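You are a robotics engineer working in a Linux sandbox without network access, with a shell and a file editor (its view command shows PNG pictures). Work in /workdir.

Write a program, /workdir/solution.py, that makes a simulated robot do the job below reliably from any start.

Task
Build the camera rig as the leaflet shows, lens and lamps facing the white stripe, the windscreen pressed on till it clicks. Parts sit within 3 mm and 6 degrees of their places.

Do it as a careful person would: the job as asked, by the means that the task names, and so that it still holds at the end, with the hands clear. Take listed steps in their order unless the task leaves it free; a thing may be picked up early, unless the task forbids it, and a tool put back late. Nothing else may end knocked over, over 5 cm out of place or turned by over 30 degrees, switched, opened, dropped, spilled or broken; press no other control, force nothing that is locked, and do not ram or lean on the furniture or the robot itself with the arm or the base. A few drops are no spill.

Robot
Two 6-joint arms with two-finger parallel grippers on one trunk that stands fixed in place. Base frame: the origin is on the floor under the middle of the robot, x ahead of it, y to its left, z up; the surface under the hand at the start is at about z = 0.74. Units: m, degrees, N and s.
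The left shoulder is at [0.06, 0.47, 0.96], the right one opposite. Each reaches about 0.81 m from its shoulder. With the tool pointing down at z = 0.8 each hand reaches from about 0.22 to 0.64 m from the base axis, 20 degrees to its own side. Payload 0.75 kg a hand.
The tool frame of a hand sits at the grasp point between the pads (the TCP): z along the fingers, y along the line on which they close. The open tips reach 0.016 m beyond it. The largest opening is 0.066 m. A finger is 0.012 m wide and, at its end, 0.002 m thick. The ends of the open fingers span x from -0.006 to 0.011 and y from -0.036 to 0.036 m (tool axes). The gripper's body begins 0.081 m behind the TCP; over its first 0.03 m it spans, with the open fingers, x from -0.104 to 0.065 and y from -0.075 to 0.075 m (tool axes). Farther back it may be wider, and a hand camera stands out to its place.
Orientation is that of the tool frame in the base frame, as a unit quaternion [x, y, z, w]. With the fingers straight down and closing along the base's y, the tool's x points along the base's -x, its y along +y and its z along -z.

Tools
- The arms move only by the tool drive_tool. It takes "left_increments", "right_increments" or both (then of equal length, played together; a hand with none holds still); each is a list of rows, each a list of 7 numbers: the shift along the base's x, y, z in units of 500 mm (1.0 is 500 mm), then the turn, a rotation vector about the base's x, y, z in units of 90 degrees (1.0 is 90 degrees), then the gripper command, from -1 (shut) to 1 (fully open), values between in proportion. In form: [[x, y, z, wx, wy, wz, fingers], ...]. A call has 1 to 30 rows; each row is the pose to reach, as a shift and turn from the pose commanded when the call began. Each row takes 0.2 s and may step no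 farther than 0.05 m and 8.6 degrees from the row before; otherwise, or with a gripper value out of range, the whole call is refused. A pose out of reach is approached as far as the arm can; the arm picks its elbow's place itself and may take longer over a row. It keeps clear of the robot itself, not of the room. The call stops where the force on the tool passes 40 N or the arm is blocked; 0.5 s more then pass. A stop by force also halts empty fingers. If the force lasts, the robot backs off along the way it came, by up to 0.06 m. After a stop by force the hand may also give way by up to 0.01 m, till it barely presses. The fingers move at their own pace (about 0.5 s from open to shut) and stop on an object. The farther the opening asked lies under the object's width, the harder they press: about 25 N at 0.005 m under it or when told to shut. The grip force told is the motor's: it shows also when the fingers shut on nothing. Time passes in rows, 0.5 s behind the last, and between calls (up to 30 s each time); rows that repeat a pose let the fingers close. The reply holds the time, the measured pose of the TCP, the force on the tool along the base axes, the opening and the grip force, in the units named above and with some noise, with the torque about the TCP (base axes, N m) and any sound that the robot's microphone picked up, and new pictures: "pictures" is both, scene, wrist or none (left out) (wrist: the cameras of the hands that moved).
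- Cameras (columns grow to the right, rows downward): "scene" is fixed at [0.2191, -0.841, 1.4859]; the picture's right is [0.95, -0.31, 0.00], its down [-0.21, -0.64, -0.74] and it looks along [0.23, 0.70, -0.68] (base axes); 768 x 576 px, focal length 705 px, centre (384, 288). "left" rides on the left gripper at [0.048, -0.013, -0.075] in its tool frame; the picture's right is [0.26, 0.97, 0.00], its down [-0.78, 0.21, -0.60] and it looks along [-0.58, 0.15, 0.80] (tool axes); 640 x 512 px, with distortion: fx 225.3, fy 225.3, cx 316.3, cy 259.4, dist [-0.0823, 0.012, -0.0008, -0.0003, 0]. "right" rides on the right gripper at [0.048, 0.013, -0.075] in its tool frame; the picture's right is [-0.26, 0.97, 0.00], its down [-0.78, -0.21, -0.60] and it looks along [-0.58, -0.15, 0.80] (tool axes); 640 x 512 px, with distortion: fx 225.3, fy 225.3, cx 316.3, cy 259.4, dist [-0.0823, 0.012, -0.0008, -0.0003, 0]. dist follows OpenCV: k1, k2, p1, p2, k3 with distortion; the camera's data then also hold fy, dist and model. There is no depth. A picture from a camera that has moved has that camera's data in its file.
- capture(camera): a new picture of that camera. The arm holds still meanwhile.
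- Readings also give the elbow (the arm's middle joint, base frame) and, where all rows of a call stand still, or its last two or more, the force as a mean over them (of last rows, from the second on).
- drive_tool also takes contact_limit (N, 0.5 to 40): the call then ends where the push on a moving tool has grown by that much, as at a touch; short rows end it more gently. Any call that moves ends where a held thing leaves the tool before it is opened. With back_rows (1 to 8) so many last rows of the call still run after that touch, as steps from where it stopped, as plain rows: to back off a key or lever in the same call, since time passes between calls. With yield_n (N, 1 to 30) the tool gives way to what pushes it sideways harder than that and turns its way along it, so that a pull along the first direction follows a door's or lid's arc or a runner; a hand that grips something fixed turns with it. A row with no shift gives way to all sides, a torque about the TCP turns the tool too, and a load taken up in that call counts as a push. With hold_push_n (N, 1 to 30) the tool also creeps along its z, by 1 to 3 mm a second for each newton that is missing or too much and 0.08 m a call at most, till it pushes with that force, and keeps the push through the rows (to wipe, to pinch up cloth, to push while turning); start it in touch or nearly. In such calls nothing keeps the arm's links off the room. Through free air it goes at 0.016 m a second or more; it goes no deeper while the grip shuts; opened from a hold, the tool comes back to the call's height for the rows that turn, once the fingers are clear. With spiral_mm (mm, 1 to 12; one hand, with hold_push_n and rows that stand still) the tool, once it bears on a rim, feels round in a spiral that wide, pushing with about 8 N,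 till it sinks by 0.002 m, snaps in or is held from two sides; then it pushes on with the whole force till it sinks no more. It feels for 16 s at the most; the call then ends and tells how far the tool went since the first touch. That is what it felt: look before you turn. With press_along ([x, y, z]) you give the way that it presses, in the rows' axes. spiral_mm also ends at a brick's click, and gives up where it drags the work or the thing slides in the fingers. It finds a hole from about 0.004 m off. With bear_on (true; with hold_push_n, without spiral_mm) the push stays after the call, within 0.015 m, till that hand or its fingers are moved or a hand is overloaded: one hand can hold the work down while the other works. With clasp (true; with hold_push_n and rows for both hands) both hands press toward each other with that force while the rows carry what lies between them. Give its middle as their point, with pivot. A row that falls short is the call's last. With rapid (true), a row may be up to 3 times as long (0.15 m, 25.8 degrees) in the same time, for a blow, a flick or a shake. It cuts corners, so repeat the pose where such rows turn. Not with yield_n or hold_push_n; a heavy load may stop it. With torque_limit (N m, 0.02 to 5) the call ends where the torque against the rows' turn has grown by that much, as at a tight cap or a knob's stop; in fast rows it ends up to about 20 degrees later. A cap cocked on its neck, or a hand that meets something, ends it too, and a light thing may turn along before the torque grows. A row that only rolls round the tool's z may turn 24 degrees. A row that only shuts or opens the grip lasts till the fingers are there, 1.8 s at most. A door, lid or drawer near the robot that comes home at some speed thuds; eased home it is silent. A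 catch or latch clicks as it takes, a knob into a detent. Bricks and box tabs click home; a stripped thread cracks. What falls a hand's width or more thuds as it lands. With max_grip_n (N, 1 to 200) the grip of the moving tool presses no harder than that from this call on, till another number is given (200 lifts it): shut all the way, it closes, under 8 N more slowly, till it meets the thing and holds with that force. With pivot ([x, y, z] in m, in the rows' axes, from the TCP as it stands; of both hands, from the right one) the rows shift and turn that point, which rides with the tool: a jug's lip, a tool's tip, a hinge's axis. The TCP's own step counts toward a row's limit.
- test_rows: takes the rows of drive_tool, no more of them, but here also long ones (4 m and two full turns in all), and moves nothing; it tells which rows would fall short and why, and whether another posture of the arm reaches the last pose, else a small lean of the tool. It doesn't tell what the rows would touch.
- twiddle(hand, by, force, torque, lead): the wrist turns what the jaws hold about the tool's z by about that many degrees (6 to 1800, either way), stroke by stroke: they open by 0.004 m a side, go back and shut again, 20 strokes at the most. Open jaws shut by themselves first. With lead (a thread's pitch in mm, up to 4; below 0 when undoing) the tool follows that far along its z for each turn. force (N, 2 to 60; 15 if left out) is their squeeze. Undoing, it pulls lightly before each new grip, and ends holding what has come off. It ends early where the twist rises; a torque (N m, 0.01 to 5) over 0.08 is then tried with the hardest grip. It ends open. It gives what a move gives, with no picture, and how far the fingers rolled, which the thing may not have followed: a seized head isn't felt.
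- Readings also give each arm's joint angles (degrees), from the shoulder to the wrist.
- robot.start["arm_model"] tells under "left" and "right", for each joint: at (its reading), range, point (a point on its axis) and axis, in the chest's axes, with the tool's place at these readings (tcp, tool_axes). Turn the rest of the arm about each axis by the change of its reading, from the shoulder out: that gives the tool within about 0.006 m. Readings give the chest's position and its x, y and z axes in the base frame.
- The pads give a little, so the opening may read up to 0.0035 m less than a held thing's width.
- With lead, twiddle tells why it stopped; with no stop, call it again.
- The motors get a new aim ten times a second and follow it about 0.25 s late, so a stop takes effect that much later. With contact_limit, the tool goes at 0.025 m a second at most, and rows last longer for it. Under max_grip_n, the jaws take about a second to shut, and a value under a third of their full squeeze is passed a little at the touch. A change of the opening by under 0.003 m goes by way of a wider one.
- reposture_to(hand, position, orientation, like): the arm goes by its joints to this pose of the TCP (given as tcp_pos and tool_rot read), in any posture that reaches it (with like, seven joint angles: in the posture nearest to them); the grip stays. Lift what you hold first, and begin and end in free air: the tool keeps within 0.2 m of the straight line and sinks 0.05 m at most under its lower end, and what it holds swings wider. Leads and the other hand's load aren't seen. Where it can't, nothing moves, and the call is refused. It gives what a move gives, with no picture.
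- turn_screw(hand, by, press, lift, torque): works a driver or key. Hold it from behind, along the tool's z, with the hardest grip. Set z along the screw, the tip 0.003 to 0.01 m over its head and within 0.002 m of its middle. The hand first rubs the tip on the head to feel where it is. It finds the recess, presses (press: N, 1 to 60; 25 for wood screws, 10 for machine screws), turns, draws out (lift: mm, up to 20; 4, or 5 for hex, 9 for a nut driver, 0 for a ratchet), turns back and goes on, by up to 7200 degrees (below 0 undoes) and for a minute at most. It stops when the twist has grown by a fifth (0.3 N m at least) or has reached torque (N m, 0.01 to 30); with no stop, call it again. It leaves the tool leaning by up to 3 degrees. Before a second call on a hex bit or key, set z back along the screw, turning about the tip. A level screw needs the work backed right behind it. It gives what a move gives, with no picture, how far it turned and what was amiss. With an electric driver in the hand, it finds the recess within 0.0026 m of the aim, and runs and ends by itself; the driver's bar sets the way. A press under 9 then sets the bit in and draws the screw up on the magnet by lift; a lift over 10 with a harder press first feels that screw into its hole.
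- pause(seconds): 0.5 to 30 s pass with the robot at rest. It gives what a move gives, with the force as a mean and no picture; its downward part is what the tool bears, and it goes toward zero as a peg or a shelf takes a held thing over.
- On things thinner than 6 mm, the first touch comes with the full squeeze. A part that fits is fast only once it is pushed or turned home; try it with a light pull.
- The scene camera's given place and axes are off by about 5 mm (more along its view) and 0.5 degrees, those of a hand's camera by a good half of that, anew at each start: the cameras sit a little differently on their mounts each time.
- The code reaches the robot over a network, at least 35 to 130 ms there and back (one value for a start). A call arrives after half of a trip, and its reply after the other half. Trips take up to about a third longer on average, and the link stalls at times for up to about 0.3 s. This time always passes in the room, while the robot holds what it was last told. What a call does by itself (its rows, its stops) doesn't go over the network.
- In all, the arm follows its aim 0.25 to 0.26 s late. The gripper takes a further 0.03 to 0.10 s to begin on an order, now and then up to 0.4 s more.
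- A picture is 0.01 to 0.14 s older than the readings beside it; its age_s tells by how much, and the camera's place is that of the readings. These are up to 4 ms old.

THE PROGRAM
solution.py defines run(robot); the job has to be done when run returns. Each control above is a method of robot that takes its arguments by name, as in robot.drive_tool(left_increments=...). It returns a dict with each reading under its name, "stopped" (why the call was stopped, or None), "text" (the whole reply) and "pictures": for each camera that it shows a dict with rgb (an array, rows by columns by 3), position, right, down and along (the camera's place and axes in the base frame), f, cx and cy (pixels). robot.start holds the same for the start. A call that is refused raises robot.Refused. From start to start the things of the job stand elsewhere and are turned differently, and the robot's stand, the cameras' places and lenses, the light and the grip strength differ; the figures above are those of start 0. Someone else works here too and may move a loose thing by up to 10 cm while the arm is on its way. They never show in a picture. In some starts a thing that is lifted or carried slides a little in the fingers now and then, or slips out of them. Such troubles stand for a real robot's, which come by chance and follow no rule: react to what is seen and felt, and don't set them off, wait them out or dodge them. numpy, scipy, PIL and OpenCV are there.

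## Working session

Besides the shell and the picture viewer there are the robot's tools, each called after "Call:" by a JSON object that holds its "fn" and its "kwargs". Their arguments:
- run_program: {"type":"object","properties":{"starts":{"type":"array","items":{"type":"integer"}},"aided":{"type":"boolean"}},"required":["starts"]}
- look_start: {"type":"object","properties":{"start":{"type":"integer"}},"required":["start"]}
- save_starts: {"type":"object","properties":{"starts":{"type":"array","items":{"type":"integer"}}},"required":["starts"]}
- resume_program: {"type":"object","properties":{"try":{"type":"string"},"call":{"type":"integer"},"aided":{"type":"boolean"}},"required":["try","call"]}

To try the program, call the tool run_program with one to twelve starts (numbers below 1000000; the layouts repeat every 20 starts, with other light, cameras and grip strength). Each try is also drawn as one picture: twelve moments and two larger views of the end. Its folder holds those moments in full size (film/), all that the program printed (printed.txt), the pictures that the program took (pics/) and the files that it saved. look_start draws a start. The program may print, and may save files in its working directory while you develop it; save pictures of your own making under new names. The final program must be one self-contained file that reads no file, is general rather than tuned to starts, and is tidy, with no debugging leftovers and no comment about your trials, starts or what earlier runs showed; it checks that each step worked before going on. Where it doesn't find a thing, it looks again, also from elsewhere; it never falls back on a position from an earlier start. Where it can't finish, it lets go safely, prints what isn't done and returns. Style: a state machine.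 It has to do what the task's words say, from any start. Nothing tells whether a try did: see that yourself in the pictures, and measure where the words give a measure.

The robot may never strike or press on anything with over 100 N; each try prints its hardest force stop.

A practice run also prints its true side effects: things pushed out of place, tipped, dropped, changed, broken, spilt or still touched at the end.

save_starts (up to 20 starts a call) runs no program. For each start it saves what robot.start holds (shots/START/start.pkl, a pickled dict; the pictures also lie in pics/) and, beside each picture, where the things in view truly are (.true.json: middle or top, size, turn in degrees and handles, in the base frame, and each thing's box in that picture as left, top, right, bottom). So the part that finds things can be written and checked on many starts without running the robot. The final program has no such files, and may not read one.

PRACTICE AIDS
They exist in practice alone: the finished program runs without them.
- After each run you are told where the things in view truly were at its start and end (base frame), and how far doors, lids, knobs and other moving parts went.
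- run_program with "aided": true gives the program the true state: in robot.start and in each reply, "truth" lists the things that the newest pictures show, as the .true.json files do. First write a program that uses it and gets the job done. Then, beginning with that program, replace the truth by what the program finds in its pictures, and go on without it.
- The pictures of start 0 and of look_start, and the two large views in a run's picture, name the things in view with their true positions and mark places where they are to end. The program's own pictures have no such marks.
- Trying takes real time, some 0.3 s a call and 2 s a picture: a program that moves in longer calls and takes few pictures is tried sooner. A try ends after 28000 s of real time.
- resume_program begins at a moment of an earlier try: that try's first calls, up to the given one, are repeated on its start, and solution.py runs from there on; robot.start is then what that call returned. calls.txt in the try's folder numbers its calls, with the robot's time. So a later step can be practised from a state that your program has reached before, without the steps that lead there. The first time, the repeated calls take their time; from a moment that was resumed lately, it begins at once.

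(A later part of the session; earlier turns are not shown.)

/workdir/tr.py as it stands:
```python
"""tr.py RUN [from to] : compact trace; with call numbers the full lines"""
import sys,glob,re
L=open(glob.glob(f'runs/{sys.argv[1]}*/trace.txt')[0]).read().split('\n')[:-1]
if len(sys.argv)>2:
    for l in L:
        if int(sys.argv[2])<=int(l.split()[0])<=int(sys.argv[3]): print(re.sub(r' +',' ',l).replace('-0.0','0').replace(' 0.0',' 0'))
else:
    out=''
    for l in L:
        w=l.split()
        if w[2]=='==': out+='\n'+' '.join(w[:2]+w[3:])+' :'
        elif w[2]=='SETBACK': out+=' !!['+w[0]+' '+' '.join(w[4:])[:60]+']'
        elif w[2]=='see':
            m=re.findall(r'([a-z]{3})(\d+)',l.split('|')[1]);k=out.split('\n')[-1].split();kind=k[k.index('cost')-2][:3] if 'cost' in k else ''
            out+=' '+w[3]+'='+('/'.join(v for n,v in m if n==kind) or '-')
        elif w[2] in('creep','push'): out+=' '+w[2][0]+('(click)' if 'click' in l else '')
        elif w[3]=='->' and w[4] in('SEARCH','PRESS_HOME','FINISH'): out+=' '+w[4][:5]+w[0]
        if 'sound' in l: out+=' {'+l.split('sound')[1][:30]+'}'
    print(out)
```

```bash
cd /workdir && cat src/g_planner.py
```

```text
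# ---------------------------------------------------------------- the leaflet's steps

@dataclass(frozen=True)
class Step:
    name: str
    kind: str
    host: str           # the step whose part takes this one, or the base
    foot: tuple         # where the part's foot ends on the host, in mm
    depth: float        # how far it slides into or over the host, in mm

    @property
    def seat(self):
        return pose(p=np.array(self.foot) * MM)


def both_sides(kind, host, foot, depth):
    return [Step(f"{side} {kind}", kind, host if host == "base" else f"{side} {host}",
                 (sign * foot[0], *foot[1:]), depth) for side, sign in (("left", -1), ("right", 1))]


STEPS = [
    Step("riser", "riser", "base", (0, 0, 14), 8),
    Step("remote", "remote", "base", (85, -30, 8), 14),
    Step("camera", "camera", "riser", (0, 0, 26), 10),
    Step("drive", "drive", "camera", (-40, 0, 44), 22),
    Step("camera battery", "battery", "camera", (36, 0, 36), 30),
    Step("holder", "holder", "camera", (-3, 0, 56), 10),
    Step("microphone", "microphone", "holder", (0, 0, 17), 17),
    Step("windscreen", "windscreen", "microphone", (0, 0, 40), 24),
    *both_sides("pole", "base", (135, 0, 6), 16),
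    *both_sides("lamp", "pole", (0, 0, 70), 15),
    *both_sides("battery", "lamp", (0, 5, 44), 30),
    *both_sides("filter", "lamp", (0, -11.5, 26), 48)]


# ---------------------------------------------------------------- grasps

FULL_OPENING = 0.066
PAD = np.array([4, 0, 5]) * MM      # middle of what the pads touch, in the tool's axes

# Where the pads may take a part: the axis they close along, its width there, and points (x, y, z, cost), in mm.
GRIPS = {
    "riser": (("y", 38, [(0, 0, 19, 0)]), ("x", 50, [(0, 0, 19, 0)]), ("z", 36, [(0, 0, 18, 4)])),
    "remote": (("x", 28, [(0, 0, 40, 0), (0, 0, 28, 0.5), (0, 0, 12, 4)]), ("y", 14, [(0, 0, 24, 2.5), (0, 0, 10, 4)]),
               ("z", 56, [(0, 0, 28, 5)])),
    "camera": (("y", 42, [(side * x, 0, z, cost) for side in (1, -1) for x, z, cost in
                          ((17, 60, 0.6), (24, 55, 0.8), (32, 50, 1.1), (32, 18, 4), (46, 33, 5))]),
               ("x", 50, [(0, -38, 35, 4)]), ("z", 50, [(0, -38, 35, 4)])),
    "drive": (("y", 10, [(0, 0, 34, 0), (0, 0, 12, 3)]), ("x", 22, [(0, 0, 34, 0), (0, 0, 12, 3)]),
              ("z", 44, [(0, 0, 22, 4)])),
    "battery": (("y", 15, [(0, 0, 41, 0), (0, 0, 24, 3), (0, 0, 9, 4)]),
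                ("x", 33, [(0, 0, 41, 0), (0, 0, 24, 3), (0, 0, 9, 4)]), ("z", 48, [(0, 0, 24, 4)])),
    "holder": (("y", 28, [(0, 0, 25, 0)]), ("y", 18, [(0, 0, 6, 4)])),
    "microphone": (("y", 20, [(0, 0, 42, 0), (0, 0, 55, 2), (0, 0, 26, 3), (0, 0, 9, 4)]),),
    "windscreen": (("y", 36, [(0, 0, 19, 0)]),),
    "pole": (("y", 16, [(0, 0, 58, 0), (0, 0, 75, 2), (0, 0, 36, 2), (0, 0, 12, 4)]),),
    "lamp": (("y", 36, [(0, 0, 55, 0), (-22, 0, 55, 1.5), (22, 0, 55, 1.5), (-28, 0, 32, 3), (28, 0, 32, 3)]),
             ("x", 31, [(0, 0, 8, 3)]), ("y", 31, [(0, 0, 6, 4)]), ("z", 56, [(-28, 0, 46, 3), (28, 0, 46, 3)])),
    "filter": (("x", 29.5, [(0, 0, 64, 0), (0, 1.2, 63, 1), (0, -1.2, 63, 1)]), ("y", 6, [(0, 0, 65, 0)]),
               ("y", 3, [(x, 0, z, 4) for x, z in ((-27, 46), (27, 46), (-27, 8), (27, 8), (0, 8))]),
               ("z", 54, [(x, y, 27, 4) for x in (-26, 26) for y in (-1.5, 1.5)]))}
CLOSING = {"x": rot_z(np.pi / 2), "y": np.eye(3), "z": rot_x(np.pi / 2)}
SHALLOW = ((0, 0), (3, 0.3), (6, 0.6), (8, 1.8), (10, 3))   # by how much the pads may stay short, and the cost


@dataclass
class Grasps:
    """Poses of the tool in a part's frame, with the part's width there and a cost."""
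    tools: np.ndarray
    widths: np.ndarray
    costs: np.ndarray

    def __getitem__(self, index):
        return Grasps(self.tools[index], self.widths[index], self.costs[index])

    def costing(self, more):
        """Those that stay possible with more costs, the cheapest first."""
        costs = self.costs + more
        return Grasps(self.tools, self.widths, costs)[cheapest_first(costs)]

    def clear_of(self, shape):
        """Those where nothing but the pads meets the part."""
        centres, radii = hand_spheres(self.widths + 4 * MM)
        room = np.min([(box_distance(apply(backed(self.tools, back), centres), shape.boxes) - radii).min(1)
                       for back in (0, 8 * MM, 20 * MM)], 0)
        return self[(room > 1.5 * MM) & (self.widths < FULL_OPENING - 8 * MM)]

    def skewed(self, axis, angle):
        """The grasps turned off the part's faces to either side; they are good for a short way only."""
        pads = pose(p=apply(self.tools, PAD[None])[:, 0])
        tools = np.concatenate([pads @ pose(turn(axis * side)) @ inv(pads) @ self.tools for side in (angle, -angle)])
        widths = self.widths / np.cos(angle) + 25 * MM * np.tan(angle)
        return Grasps(tools, np.tile(widths, 2), np.tile(self.costs, 2) + angle / (10 * DEG))


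def cheapest_first(costs):
    """The indices of the finite costs, in their order."""
    return np.argsort(costs)[:np.isfinite(costs).sum()]


def box_distance(points, boxes):
    return np.min([norm((np.abs(points - box.mean(0)) - (box[1] - box[0]) / 2).clip(0)) for box in boxes], 0)


@functools.lru_cache(None)
def grasps_of(kind):
    rows = []
    for axis, width, points in GRIPS[kind]:
        for lean, flip in itertools.product(range(-180, 180, 10), (0, 180)):
            R = CLOSING[axis] @ aimed(0, lean * DEG) @ rot_z(flip * DEG)
            rows += [(pose(R, np.array(point) * MM - R @ (PAD + short * MM * UP)), width * MM, cost + more)
                     for *point, cost in points for short, more in SHALLOW]
    return Grasps(*map(np.array, zip(*rows))).clear_of(SHAPES[kind])


def turned_alike(shape, place):
    """All poses that look like the given one."""
    count = shape.symmetry or 24
    return place[..., None, :, :] @ pose(rot_z(np.arange(count) * 2 * np.pi / count))


# ---------------------------------------------------------------- planning

AMPLE = 25 * MM         # clearances beyond this are all alike
STANDOFF = 55 * MM      # from where a grasp is looked at, along the fingers
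HOVER = 25 * MM         # from where a seat is looked at, over its mouth
LIFT = 45 * MM
OPEN_BY = 14 * MM       # how much wider than a part the fingers come to it
LET_GO_BY = 7 * MM
STOP_COST = 4.0         # what a stop on the table counts against an awkward grasp
PEDESTAL = np.array([[-0.1, -0.09, -0.13], [0.09, 0.09, 0.05]])


@dataclass
class Way:
    """How a part gets to its seat, or to a stop on the table."""
    cost: float
    hand: str
    tool: np.ndarray
    width: float
    target: np.ndarray
    seats: bool


def first(ways):
    return next(filter(None, ways), None)


def cheapest(ways):
    return min((way for way in ways if way and np.isfinite(way.cost)), key=lambda way: way.cost, default=None)


def lean_cost(tools):
    lean = np.arccos(-tools[..., 2, 2].clip(-1, 1))
    return np.where(lean < 75 * DEG, (lean / (55 * DEG)) ** 2, np.inf)


def steady_rests(shape):
    """The ways in which a part may be left on the table."""
    size = np.diff(shape.bounds, axis=0)[0]
    extents = [np.abs(rest[:3, :3]) @ size for rest in shape.rests()]
    return [rest for rest, (x, y, z) in zip(shape.rests(), extents) if min(x, y) > 0.15 * z]


def crowding_cost(room, margin):
    return np.where(room < margin, np.inf, 2 * (1 - room / (8 * MM)).clip(0) ** 2)


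class Planner:
    """Keeps a margin from the things and from those foreseen; from the table that margin less a grace."""

    def __init__(self, world, foreseen=(), margin=2 * MM, grace=1.5 * MM):
        self.world, self.foreseen, self.margin, self.grace = world, list(foreseen), margin, grace
        self.ground = np.zeros((0, 2))
        self.fixtures = [PLATFORM] + [PEDESTAL + hand.chain.shoulder for hand in world.hands.values()]

    def clearance(self, centres, radii, but=()):
        """For each row of spheres, its distance from the table, the robot's stand and the things."""
        points, radii = centres.reshape(-1, 3), np.broadcast_to(radii, centres.shape[:-1]).ravel()
        room = np.minimum(points[:, 2] - TABLE_Z + self.grace - radii, AMPLE)
        near = points[:, 0] < 0.25
        room[near] = np.minimum(room[near], box_distance(points[near], self.fixtures) - radii[near])
        for body in self.world.bodies + self.foreseen:
            if body not in but:
                near = norm(points - body.middle()) < radii + body.shape.radius + AMPLE
                distance = box_distance(apply(inv(body.place()), points[near]), body.shape.boxes)
                room[near] = np.minimum(room[near], distance - radii[near])
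        return room.reshape(centres.shape[:-1]).min(-1)

    def arm_clearance(self, name, tools, q, openings, but=()):
        centres, radii = hand_spheres(openings)
        elbow, wrist = self.world.hands[name].chain.frames(q)[:2]
        forearm = wrist[:, None] + (elbow - wrist)[:, None] * np.array([[0.15], [0.3], [0.45], [0.6]])
        return self.clearance(np.concatenate([apply(tools, centres), forearm], 1), np.r_[radii, [0.04] * 4], but)

    def posture_cost(self, name, tools):
        """How awkward the poses are for an arm, and their joint readings."""
        hand = self.world.hands[name]
        q = hand.reading_for(tools)
        leeway = hand.chain.leeway(q)
        stretch = (52 * DEG - q[..., 2]).clip(0) / (16 * DEG)
        cost = (lean_cost(tools) + 1.5 * (1 - leeway / (25 * DEG)).clip(0) ** 2 + stretch ** 2
                + 0.3 * (q[..., 5] / np.pi) ** 2 + 0.3 * (q[..., 3] / (np.pi / 2)) ** 2)
        return np.where(leeway > 0, cost, np.inf), q

    def appraise(self, name, part, place, grasps, open_by, rise):
        """What it costs to take or leave the part at a place, for each grasp and each pose that looks alike."""
        tools = turned_alike(part.shape, place) @ grasps.tools[:, None]
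        shape, widths = tools.shape[:2], np.repeat(grasps.widths, tools.shape[1])
        tools = tools.reshape(-1, 4, 4)
        opened = np.minimum(widths + open_by, FULL_OPENING)
        ways = ((tools, opened), (backed(tools, 20 * MM), opened), (backed(tools, STANDOFF), opened),
                (shifted(tools, rise / 2 * UP), widths), (shifted(tools, rise * UP), widths))
        cost, room = self.posture_cost(name, tools)[0], np.full(len(tools), AMPLE)
        for poses, openings in ways:
            for live in in_batches(np.flatnonzero(np.isfinite(cost))):
                posture, q = self.posture_cost(name, poses[live])
                cost[live] = np.maximum(cost[live], posture)
                live, q = live[np.isfinite(posture)], q[np.isfinite(posture)]
                if len(live):
                    clearance = self.arm_clearance(name, poses[live], q, openings[live], [part])
                    room[live] = np.minimum(room[live], clearance)
            cost[room < self.margin] = np.inf
        return (cost + crowding_cost(room, self.margin)).reshape(shape)

    def at_seat(self, name, part, seat, grasps, step):
        """The cost of seating, which grows where the hand's camera looks along the part or up at it."""
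        eye = (grasps.tools @ self.world.cameras[name].T)[:, :3, 3]
        slant = np.arctan2(norm(eye[:, :2]), eye[:, 2])
        blind = 2 * (1 - slant / (22 * DEG)).clip(0) + ((slant - 55 * DEG) / (20 * DEG)).clip(0)
        return self.appraise(name, part, seat, grasps, LET_GO_BY, step.depth * MM + HOVER) + blind[:, None]

    def takeable(self, part, grasps):
        """For each hand, those of the grasps that it can take the part in."""
        starts = {}
        for name in HANDS:
            costs = self.appraise(name, part, part.place(), grasps, OPEN_BY, LIFT)
            alike = turned_alike(part.shape, np.eye(4))[costs.argmin(1)]
            starts[name] = Grasps(alike @ grasps.tools, grasps.widths, grasps.costs).costing(costs.min(1))
        return starts

    def skewed_starts(self, part):
        """Grasps off the part's faces, the least skewed first."""
        for angle in (8 * DEG, 16 * DEG, 25 * DEG):
            yield self.takeable(part, grasps_of(part.kind).skewed(part.place()[2, :3], angle).clear_of(part.shape))

    def pick(self, part, seat, step):
        """The best way to take up a part, with its further way in view; None if there is none."""
        stops = (self.stop(part, starts, seat, step) for starts in self.skewed_starts(part))
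        return self.onward(part, self.takeable(part, grasps_of(part.kind)), seat, step) or first(stops)

    def shift(self, part):
        """A way to let a part that can't be laid down properly tip over on a free spot; None if there is none."""
        spots, crowding = self.free_spots(part)
        if not len(spots):
            return None
        attitude = pose(part.place()[:3, :3], -part.place()[:3, :3] @ part.shape.centre)
        lowest = apply(attitude, box_corners(np.array(part.shape.bounds)))[:, 2].min()
        rng = self.world.rng
        some, rise = rng.integers(len(spots), size=1000), rng.uniform(1 * MM, 25 * MM, 1000)
        places = pose(rot_z(rng.uniform(0, 2 * np.pi, 1000)), spots[some] + np.outer(rise - lowest, UP)) @ attitude
        options = itertools.chain([self.takeable(part, grasps_of(part.kind))], self.skewed_starts(part))
        options = ({name: grasps[:60] for name, grasps in starts.items() if len(grasps.costs)} for starts in options)
        return first(self.best_stop(part, places, 3 * crowding[some] + 100 * rise, starts, {})
                     for starts in options if starts)

    def rescue(self, part, base):
        """A way to a stop on the table for a part that can't be reached once the rig has grown; else None."""
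        step = next(step for step in reversed(STEPS) if step.kind == part.kind)
        places = {"base": base.place()}
        for other in STEPS:
            places[other.name] = places[other.host] @ other.seat
        rig = [Body(other.kind, places[other.name]) for other in STEPS[:STEPS.index(step)]]
        later = Planner(self.world, rig)
        if any(len(grasps.costs) for grasps in later.takeable(part, grasps_of(part.kind)).values()):
            return None
        options = itertools.chain([self.takeable(part, grasps_of(part.kind))], self.skewed_starts(part))
        return first(later.stop(part, starts, places[step.name], step) for starts in options)

    def onward(self, part, starts, seat, step):
        """The best way for a part in one of the given grasps: to its seat, or else to a stop on the table."""
        ways = []
        for name, grasps in starts.items():
            if len(grasps.costs):
                costs = self.at_seat(name, part, seat, grasps, step) + grasps.costs[:, None]
                g, k = np.unravel_index(costs.argmin(), costs.shape)
                ways.append(Way(costs[g, k], name, grasps.tools[g], grasps.widths[g],
                                turned_alike(part.shape, seat)[k], True))
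        least = min((grasps.costs[0] for grasps in starts.values() if len(grasps.costs)), default=np.inf)
        if min((way.cost for way in ways), default=np.inf) > least + STOP_COST + 2:
            ways.append(self.stop(part, starts, seat, step))
        return cheapest(ways)

    def free_spots(self, part):
        """Points of the table with room for the part, within the ground that things have stood on, and a cost."""
        corners = [apply(body.place(), box_corners(np.array(body.shape.bounds)))[:, :2]
                   for body in self.world.bodies if body.kind != "leaflet" and body.parent is None]
        hull = ConvexHull(np.concatenate([self.ground, *corners]))
        self.ground = hull.points[hull.vertices]
        spots = table_grid(0.27, 0.66, -0.42, 0.43, 0.02).reshape(-1, 3)
        spots = spots[(spots[:, :2] @ hull.equations[:, :2].T + hull.equations[:, 2]).max(1) < -0.015]
        room = np.min([box_distance(apply(inv(body.place()), spots + 15 * MM * UP), [np.array(body.shape.bounds)])
                       for body in self.world.bodies if body is not part], 0)
        room -= norm(np.diff(part.shape.bounds, axis=0)[0, :2]) / 2
        return spots[room > 6 * MM], 2 * (1 - room[room > 6 * MM] / (30 * MM)).clip(0)

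    def on_bare_table(self, shape, rest, grasps):
        """What the grasps cost for a part that rests with nothing around it, within easy reach."""
        tools = turned_alike(shape, rest) @ grasps.tools[:, None]
        centres, radii = hand_spheres(grasps.widths + OPEN_BY)
        room = ((centres[:, None] @ tools[..., 2, :3, None])[..., 0] - radii).min(2) + tools[..., 2, 3]
        return (lean_cost(tools) + crowding_cost(room + self.grace, self.margin)).min(1) + 0.5 * (rest[2, 2] < 0.7)

    def suited(self, shape, rest, offers):
        """The least cost for a part that rests in a given way, and each hand's best grasps for that."""
        least, best = np.inf, {}
        for name, grasps in offers.items():
            costs = grasps.costs + self.on_bare_table(shape, rest, grasps)
            if np.isfinite(costs).any():
                least, best[name] = min(least, costs.min()), grasps[cheapest_first(costs)[:60]]
        return least, best

    def stop(self, part, starts, seat, step):
        """The best way by stops on the table, where the part is taken anew; None if there is none."""
        shape, grasps, (spots, crowding) = part.shape, grasps_of(part.kind), self.free_spots(part)
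        if not (len(spots) and any(len(start.costs) for start in starts.values())):
            return None
        rests = steady_rests(shape)
        at_rest = np.array([self.on_bare_table(shape, rest, grasps) for rest in rests])
        to_go = np.array([self.at_seat(name, part, seat, grasps, step).min(1) for name in HANDS])
        for _ in range(2):
            from_rest = (at_rest + grasps.costs + to_go.min(0)).min(1, keepdims=True)
            to_go = np.minimum(to_go, 1.5 * STOP_COST + (at_rest + from_rest).min(0))
        ends = {name: grasps.costing(costs) for name, costs in zip(HANDS, to_go)}
        options = [(rest, *self.suited(shape, rest, starts), *self.suited(shape, rest, ends)) for rest in rests]
        yaws, best = np.arange(0, 360 / (shape.symmetry or 1), 20) * DEG, None
        for rest, there, arriving, onward, leaving in sorted(options, key=lambda option: option[1] + option[3]):
            if there + onward + STOP_COST + 3 < (best.cost if best else np.inf):
                places = (pose(rot_z(yaws), spots[:, None]) @ rest).reshape(-1, 4, 4)
                some = self.world.rng.permutation(len(places))[:4000 // (shape.symmetry or 12)]
                way = self.best_stop(part, places[some], crowding[some // len(yaws)], arriving, leaving)
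                best = cheapest([best, way])
        return best

    def best_stop(self, part, places, crowding, starts, ends):
        def rough(name, grasps):
            _, distinct = np.unique(grasps.tools[:, :3, :3].reshape(-1, 9).round(2), axis=0, return_index=True)
            grasps = grasps[np.sort(distinct)[:12]]
            alike = turned_alike(part.shape, places)
            return np.min([self.posture_cost(name, alike @ tool)[0].min(1) + cost
                           for tool, cost in zip(grasps.tools, grasps.costs)], 0)

        guess = crowding + sum(np.min([rough(*item) for item in side.items()], 0) for side in (starts, ends) if side)
        ways = []
        for i in cheapest_first(guess)[:60]:
            later = min(((self.appraise(name, part, places[i], grasps, OPEN_BY, LIFT) + grasps.costs[:, None]).min()
                         for name, grasps in ends.items()), default=10 * STOP_COST)
            for name, grasps in starts.items() if np.isfinite(later) else ():
                costs = self.appraise(name, part, places[i], grasps, LET_GO_BY, HOVER) + grasps.costs[:, None]
                g, k = np.unravel_index(costs.argmin(), costs.shape)
                ways.append(Way(costs[g, k] + later + crowding[i] + STOP_COST, name, grasps.tools[g],
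                                grasps.widths[g], turned_alike(part.shape, places[i])[k], False))
            if sum(np.isfinite(way.cost) for way in ways) >= 8:
                break
        return cheapest(ways)

    def lookout(self, point, earlier=()):
        """A hand and joint readings from which its camera has a point in view, away from the earlier eyes."""
        turns = np.array([aimed(heading * DEG, tilt * DEG) @ rot_z((heading - spin) * DEG) for heading, tilt, spin in
                          itertools.product(range(-180, 180, 30), (10, 25, 40), range(-90, 91, 45))])
        tools = np.concatenate([pose(turns, point - turns @ [0, 0, distance]) for distance in (0.14, 0.18, 0.23)])
        offers = []
        for name in HANDS:
            cost, q = self.posture_cost(name, tools)
            live = np.flatnonzero(np.isfinite(cost))
            live = live[self.arm_clearance(name, tools[live], q[live], FULL_OPENING) >= AMPLE] if len(live) else live
            eyes = (tools[live] @ self.world.cameras[name].T)[:, :3, 3]
            cost = cost[live] + 10 * norm(eyes - point) + 0.3 * norm(q[live] - self.world.hands[name].q)
            for eye in earlier:
                cost += 5 * (1 - norm(eyes - eye) / 0.2).clip(0)
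            if len(live):
                offers.append((cost.min(), name, q[live[cost.argmin()]]))
        return min(offers, key=lambda offer: offer[0])[1:] if offers else None

    def route(self, name, goal, opening, held=None):
        """Joint waypoints from where the arm is to the goal that keep clear of everything; None if there are none."""
        hand = self.world.hands[name]

        def room(q):
            tools = hand.true_pose(q)
            arm = self.arm_clearance(name, tools, q, opening, [held])
            if held is None:
                return arm
            corners = np.concatenate([box_corners(box) for box in held.shape.boxes])
            corners = np.r_[corners, (corners[:, None] + corners).reshape(-1, 3)[::3] / 2]
            return np.minimum(arm, self.clearance(apply(tools @ held.T, corners), 0, [held]))

        def raised(q, height):
            up = hand.reading_for(shifted(hand.true_pose(q), height * UP))
            return up if hand.chain.leeway(up) > 0 else q - [0, height / 0.5, 0, 0, 0, 0]

        ends, best = room(np.array([hand.q, goal])), (1 * MM, None)
        for lift_a, lift_b in sorted(itertools.product((0, 0.04, 0.09, 0.15, 0.22), repeat=2), key=sum):
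            points = [hand.q] + [raised(hand.q, lift_a)] * (lift_a > 0) + [raised(goal, lift_b)] * (lift_b > 0) + [goal]
            q = resample(hand.chain, points, 0.25)
            tcp = hand.chain.forward(q)[:, :3, 3]
            excused = AMPLE - (ends + 0.3 * norm(tcp[:, None] - tcp[[0, -1]])).min(1)
            least = (room(q) + excused.clip(0)).min()
            if least > best[0]:
                best = least, points[1:]
            if least > 0.75 * AMPLE:
                break
        return best[1]


def resample(chain, points, pace):
    """Joint vectors along the waypoints, so close that each step is at most `pace` of what a row may take."""
    path = [points[0]]
        fine = np.linspace(a, b, 41)
        T = chain.forward(fine)
        angles = Rotation.from_matrix(T[1:, :3, :3] @ np.swapaxes(T[:-1, :3, :3], 1, 2)).magnitude()
        steps = np.maximum(norm(np.diff(T[:, :3, 3], axis=0)) / 0.05, angles / (8.6 * DEG))
        length = np.r_[0, np.cumsum(np.maximum(steps, np.abs(b - a).max() / 40 / (12 * DEG)) + 1e-9)]
        marks = np.linspace(0, length[-1], int(np.ceil(length[-1] / pace)) + 1)[1:]
        path += list(a + np.outer(np.interp(marks, length, np.linspace(0, 1, 41)), b - a))
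```

```bash
cd /workdir && export OMP_NUM_THREADS=1 OPENBLAS_NUM_THREADS=1; python tr.py 018_start122 78 103 2>/dev/null | cut -c1-230; echo; python tr.py 018_start125 77 101 2>/dev/null | cut -c1-230; cat devhooks.py | head -90
```

```text
78 225 travel 6 inhand 0.2 0 -0.9 0 0 0 | F 0.2 0.1 -3.8 w 14.5
78 225 see r20 inhand 0.3 0.3 -2.7 0.3 -1.2 -0.3 | bas85 pol81
78 225 grasp -> CARRY
79 229 travel 12 miss -0.4 -1.3 42.5 0 -0.3 -0.1 | F -5.3 -2.5 -0.9 w 14.5
79 229 see r21 miss -0.5 -0.6 41.5 -0.9 -0.1 0.2 | bas79 pol89
79 229 carry -> INSERT
80 231 travel 4 miss 0.1 -0.2 24.0 -0.2 0.1 0.1 | F 1.6 0.7 0.4 w 14.5
80 231 see r22 miss -0.1 -0.6 25.8 -0.3 -0.1 0 | bas80 pol81
81 232 creep 1 miss 0.7 0.2 22.7 -0.3 -0.1 0 | F -0.8 -1.3 1.3 w 14.5
81 232 see r23 miss 0.6 -0.5 23.9 -0.3 -0.4 -0.4 | bas80 pol82
82 233 creep 1 miss -0.6 1.2 20.9 0.3 0 -0.2 | F 1.0 1.2 0.7 w 14.5
83 234 creep 1 miss 0.5 0.2 19.2 0.2 -0.2 0.4 | F 0.3 -0.2 0.6 w 14.5
84 235 creep 2 miss 0.1 -1.9 7.4 -0.1 -0.1 -0.1 | F -1.8 -1.9 2.5 w 14.5
84 235 insert -> PRESS_HOME
85 236 slide 2 miss 0.1 -1.6 3.2 0.1 -0.3 -0.2 | F -3.5 -1.2 10.1 w 14.5
86 237 slide 1 miss -0.3 -1.1 3.1 0.2 -0.3 -0.2 | F -4.7 -1.8 11.9 w 14.5
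87 238 push 1 miss -0.4 -1.3 3.3 0.3 -0.3 -0.1 | F 1.1 1.7 5.9 w 14.5
87 238 press_home -> CHECK
88 238 push 1 miss -0.4 -1.3 3.5 0.2 -0.3 -0.1 | F 0.2 1.2 0.4 w 14.5
89 240 grip 2 seat 0 0 1.8 0 0 0 | F 1.6 -0.2 -1.2 w 23.7
90 242 travel 6 seat 0 0 1.8 0 0 0 | F 2.9 2.1 -2.1 w 23.7
90 242 see r24 seat 0.2 0.1 5.5 2.3 -0.7 -0.1 | bas77 pol83
90 242 SETBACK check the part isn't in its place
90 242 recover -> CHOOSE
90 242 == right pole pole right cost 0.1 seats lean 12>10 w 16
91 244 travel 2 tool 0.4 0.2 -54.6 -0.4 0 0.1 | F 5.3 4.1 -1.8 w 29.9
91 244 see r25 tool -0.2 0.4 -55.3 -0.4 0.3 1.1 | bas82 pol78
92 247 travel 7 tool -0.7 -0.1 -13.8 0.1 -0.3 0 | F -4.8 -2.3 2.0 w 29.9
92 247 see r26 tool -0.5 0 -14.8 0.2 -0.2 0.3 | bas77 pol69
93 248 creep 2 tool -0.4 0.1 0 0 -0.3 0.3 | F -3.6 -2.5 1.8 w 29.9
93 248 approach -> GRASP
94 249 grip 2 tool -0.8 0.2 0 -0.1 -0.3 -0.3 | F -5.3 -2.9 1.9 w 15.0
95 251 travel 6 miss 1.6 -0.7 46.0 2.4 -0.9 1.3 | F 1.0 0.7 -2.8 w 15.0
95 251 see r27 miss 0.8 -2.4 45.2 1.2 -0.9 0.8 | bas75 mic37 pol82
95 251 grasp -> CARRY
96 253 travel 3 miss 0.3 -0.4 43.6 0.1 0 0 | F -5.0 -3.3 0 w 15.0
96 253 see r28 miss 0.4 0.4 40.9 -0.6 0.4 0.3 | bas79 pol88
96 253 carry -> INSERT
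97 255 travel 4 miss -0.7 0.1 25.7 -0.2 0.2 0.2 | F 0.9 0.4 0.6 w 15.0
97 255 see r29 miss -0.6 0.3 25.1 -1.2 0.4 0.3 | bas78 pol90
98 256 creep 2 miss 0.2 0.7 21.2 -0.1 -0.2 -0.3 | F 0.6 0.1 1.4 w 15.0
98 256 see r30 miss 0.2 0.2 22.1 0 -0.3 -0.3 | bas78 pol88
99 258 creep 2 miss -0.4 -0.9 9.0 0 -0.1 0.1 | F 0 -0.2 1.4 w 15.0
99 258 insert -> PRESS_HOME
100 258 slide 2 miss -0.4 -0.6 1.0 0.1 0 0.3 | F -1.1 -0.9 3.4 w 15.0
100 258 press_home -> CHECK
101 259 push 1 miss -0.5 -0.4 1.0 0.2 0 0.4 | F 2.9 2.1 2.7 w 15.0
102 260 grip 2 seat 0 0 0.5 0 0 0 | F 3.2 2.8 -0.5 w 24.0
103 262 travel 5 seat 0 0 0.5 0 0 0 | F 3.8 2.9 -1.9 w 24.0
103 262 see r31 seat -0.2 -0.2 0.2 0.3 0.1 0.1 | bas81 pol84
103 262 check -> CHOOSE
103 262 == left lamp lamp left cost 0.6 seats lean 20>20 w 36

77 199 travel 6 inhand -0.1 0 0 0 0.2 0 | F -0.2 -0.8 -3.9 w 15.2
77 199 see l27 inhand 0 0.3 -1.3 -0.9 -0.7 -0.2 | bas79 lea38 pol76
77 199 grasp -> CARRY
78 203 travel 14 miss 1.1 0.4 40.1 0.1 -0.5 0.1 | F -3.6 3.1 -0.9 w 15.1
78 203 see l28 miss 1.2 0.8 40.5 -0.4 -0.3 -0.1 | bas79 pol82
78 203 carry -> INSERT
79 205 travel 4 miss -0.7 -0.8 26.9 -0.3 0.1 0 | F 0.2 -0.3 1.2 w 15.1
79 205 see l29 miss -0.8 -0.6 27.2 -0.4 0.1 -0.1 | bas80 pol83
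80 206 creep 2 miss 0.5 1.3 20.1 0.5 0.1 0.4 | F -1.1 0.1 0.7 w 15.1
80 206 see l30 miss 0.4 2.7 19.8 2.3 0.1 0.4 | bas79 pol81
81 208 creep 1 miss -0.9 -0.7 19.1 1.5 0.3 0 | F -0.6 0 0.5 w 15.1
82 208 creep 1 miss 0.4 -0.4 17.9 1.6 0.2 0 | F 1.1 -0.5 1.2 w 15.1
83 209 creep 2 miss -0.2 1.3 9.2 1.0 0.5 0 | F -1.0 -0.6 2.1 w 15.1
83 209 insert -> PRESS_HOME
84 210 slide 2 miss -0.2 1.7 1.1 0.9 0.5 0 | F -0.6 -0.2 2.4 w 15.1
84 210 press_home -> CHECK
85 211 push 1 miss -0.2 2.0 1.5 1.1 0.5 0 | F -0.5 0.2 -0.4 w 15.1
86 213 grip 2 seat 0 0 0.7 0 0 0 | F -0.4 0.3 -0.6 w 24.3
87 215 travel 6 seat 0 0 0.7 0 0 0 | F -0.3 0 -3.3 w 24.3
87 215 see l31 seat -0.1 0.7 5.6 -2.2 -0.5 0.5 | bas77 pol92
87 215 SETBACK check the part isn't in its place
87 215 recover -> CHOOSE
87 215 == right pole pole left cost 0.1 seats lean 10>10 w 16
88 220 travel 14 tool -0.9 0.8 -56.8 0.4 -0.2 0.1 | F 0 -0.3 -2.3 w 29.9
88 220 see l32 tool -4.8 -3.2 -58.3 -1.3 0.4 0.9 | bas75 pol78
89 222 travel 7 tool 1.1 0.7 -11.5 0 -0.1 -0.2 | F 1.0 0.7 2.0 w 29.9
89 222 see l33 tool 0.7 0.5 -13.1 -0.4 0.4 -0.4 | bas81 pol77
90 224 creep 2 tool -0.4 -1.5 0 0.3 0 0.4 | F -1.3 1.5 1.2 w 29.9
91 225 creep 1 tool -0.3 -0.5 1.5 0 -0.1 0.1 | F 0.7 0.3 1.6 w 29.9
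91 225 approach -> GRASP
92 226 grip 2 tool -0.1 -0.3 1.5 0 0 0.2 | F -2.3 0.4 2.7 w 15.3
93 228 travel 6 miss 1.6 0.7 46.1 -0.3 0.7 0.5 | F 0.3 -0.2 -3.8 w 15.3
93 228 see l34 miss 1.2 0.4 46.1 -1.1 1.4 -0.3 | bas81 pol87
93 228 grasp -> CARRY
94 232 travel 14 miss 1.2 -0.7 41.9 0 -0.6 0.4 | F 0 -0.3 1.1 w 15.3
94 232 see l35 miss 1.6 -1.2 41.4 -0.3 -0.6 0.4 | bas78 pol79
94 232 carry -> INSERT
95 234 travel 3 miss -0.6 0.1 26.7 0.2 0.1 0.1 | F 1.3 0.2 0.8 w 15.3
95 234 see l36 miss -0.8 0.3 26.7 0.3 -0.1 0.1 | bas79 pol83
96 235 creep 1 miss 0.3 0.1 21.6 0.3 0 0.2 | F 1.0 -0.9 2.0 w 15.3
96 235 see l37 miss 0.2 -0.1 21.8 0.3 0 0.2 | bas80 pol81
97 236 creep 2 miss 0 0 8.7 0.3 0 -0.1 | F -0.3 -1.2 1.3 w 15.3
97 236 insert -> PRESS_HOME
98 237 slide 2 miss 0.2 0.2 1.2 0.4 0 -0.3 | F -2.7 0.1 7.4 w 15.3
98 237 press_home -> CHECK
99 238 push 1 miss 0.1 0.2 1.3 0.3 0 -0.3 | F 0.9 -0.4 3.2 w 15.3
100 239 grip 2 seat 0 0 0.6 0 0 0 | F 0 0.7 0.3 w 23.8
101 241 travel 5 seat 0 0 0.6 0 0 0 | F 0.4 -0.1 -4.2 w 23.8
101 241 see l38 seat -0.2 0.5 4.5 -1.7 -0.2 0.4 | bas79 pol88
101 241 SETBACK check the part isn't in its place
101 241 recover -> CHOOSE
101 241 == right pole pole left cost 0.1 seats lean 10>10 w 16
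import pickle, time, traceback
U = np.repeat([1e3, 1 / DEG], 3)
class Logged:
    def __init__(self, robot):
        self._r = robot; self.Refused = robot.Refused; self.start = robot.start; self.log = []; self.count = {}; self._t = time.time()
        self.n = 0; self.clock = 0
        self._add('start', {}, robot.start)
    def _add(self, name, kw, r):
        d = dict(r); d['pictures'] = {}
        for c, p in (r.get('pictures') or {}).items():
            d['pictures'][c] = {k: v for k, v in p.items() if k != 'rgb'}
            d['pictures'][c]['n'] = self.count[c] = self.count.get(c, -1) + 1
            p['n'] = self.count[c]
        self.clock = r.get('clock', self.clock)
        self.log.append(dict(call=name, kw=kw, reply=d, t=time.time() - self._t))
    def __getattr__(self, name):
        def f(**kw):
            self.n += 1
            try: r = getattr(self._r, name)(**kw)
            except self.Refused as e:
                self.log.append(dict(call=name, kw=kw, refused=str(e))); raise
            self._add(name, kw, r); return r
        return f
def f1(v): return ' '.join('%.1f' % x for x in v)
STOP_AFTER = None; MAX_CLOCK = 1500; TRACE = []
def hook(job, robot):
    def note(*a): TRACE.append('%d %.0f ' % (robot.n, robot.clock) + ' '.join(map(str, a)))
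    for st in State:
        n = st.name.lower()
        if hasattr(job, n):
            def wrapped(f=getattr(job, n), n=n):
                if robot.clock > MAX_CLOCK or STOP_AFTER in job.built and n == 'choose': return State.DONE
                try: r = f()
                except Setback as e: note('SETBACK', n, e); raise
                if n == 'choose' and job.part: note('==', job.step.name, job.part.kind, job.way.hand, 'cost %.1f' % job.way.cost, 'seats' if job.way.seats else 'stop', 'lean %.0f>%.0f' % tuple(np.arccos(-(T @ job.way.tool)[2, 2]) / DEG for T in (job.part.place(), job.way.target)), 'w %.0f' % (job.way.width * 1e3))
                else: note(n, '->', r.name)
                return r
            setattr(job, n, wrapped)
    def status():
        if job.part is None or job.part not in job.world.bodies or not job.way: return ''
        if job.holding and job.way.seats and norm(job.miss()[:3]) < .1: return 'miss ' + f1(job.miss() * U)
        if job.holding: return 'inhand ' + f1(gap(job.part.T, inv(job.way.tool)) * U)
        if job.step and job.part.parent is job.built.get(job.step.host, 0): return 'seat ' + f1(job.miss() * U)
        return 'tool ' + f1(gap(inv(job.part.place() @ job.way.tool) @ job.hand.place(), np.eye(4)) * U)
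    play = job.driver.play
    def played(commands, look=False, **kw):
        import sys
        try: r = play(commands, look, **kw)
        finally: robot.log[-1]['lead'] = {n: (a.lead.copy(), a.play.copy()) for n, a in job.driver.arms.items()}
        snd = ['sound ' + r['heard']] if r.get('heard') else []
        note(' ', sys._getframe(2 if DROP else 1).f_code.co_name, max(map(len, commands.values())), status(), '| F', f1(r[job.name + '_ft_force']), 'w %.1f' % (r[job.name + '_width'] * 1e3), *snd)
        return r
    job.driver.play = played
    see = job.see
    def seen(reply, *a, **kw):
        v = see(reply, *a, **kw)
        note('    see', job.name[0] + str(reply['pictures'][job.name].get('n')), status(), '|', ' '.join('%s%d' % (b.kind[:3], 100 * s) for b, s in v.shares.items() if b is job.part or s < .4 or job.step and b is job.built.get(job.step.host)))
        if ON_SEE: ON_SEE(job, v, robot)
        return v
    job.see = seen
    if DROP: dropper(job, robot, note)
def dropper(job, robot, note):
    import sys
    rng = np.random.default_rng(int(abs(robot.start['left_tcp_pos'][0]) * 1e4 + abs(robot.start['pictures']['scene']['position'][0]) * 1e6))
    todo = [s.name for s in STEPS if (rng.random() < DROP if isinstance(DROP, float) else s.name in DROP or s.kind in DROP)] * TIMES
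    play = job.driver.play
    def played(commands, look=False, **kw):
        callers = [sys._getframe(i).f_code.co_name for i in range(1, 6)]
        if job.holding and job.step.name in todo and 'carry' in callers and list(commands) == [job.name]:
            todo.remove(job.step.name); arm = job.driver.arms[job.name]; path = commands[job.name]
            k = int(rng.integers(1, min(len(path), 24) + 1)); path = path[np.arange(k + 6).clip(0, min(k, len(path) - 1))]
            rows = arm.rows(path)
            for r in rows[k - 1:k + 2]: r[6] = min(2 * (job.held_width + .008) / FULL_OPENING - 1, 1)
            reply = robot.drive_tool(pictures='none', **{job.name + '_increments': rows}); job.world.read(reply)
            arm.lead, arm.play = np.zeros((2, 6)); note('DROP', job.part.kind, f1(job.part.middle() * 1e3), reply.get('heard'))
            raise Setback('DROP')
        return play(commands, look, **kw)
    job.driver.play = played
    finish = job.finish; skipped = {s.name for s in STEPS if ONLY and s.kind not in ONLY}
    Job.next_step = property(lambda self: next((s for s in STEPS if s.name not in self.built and s.name not in skipped), None))
    def finished():
        if job.step is None or job.holding: return finish()
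        gone = {job.step.name}
        for s in STEPS:
            if s.name in gone or s.host in gone: gone.add(s.name); skipped.add(s.name)
        STOCK[job.step.kind] -= bool(job.world.lacking(job.step.kind))
        note('SETBACK', 'x', 'GIVEN UP', *gone); print('GIVEN UP', job.step.name)
        return State.CHOOSE
    job.finish = finished
ON_SEE = None; DROP = None; TIMES = 1; ONLY = None
```

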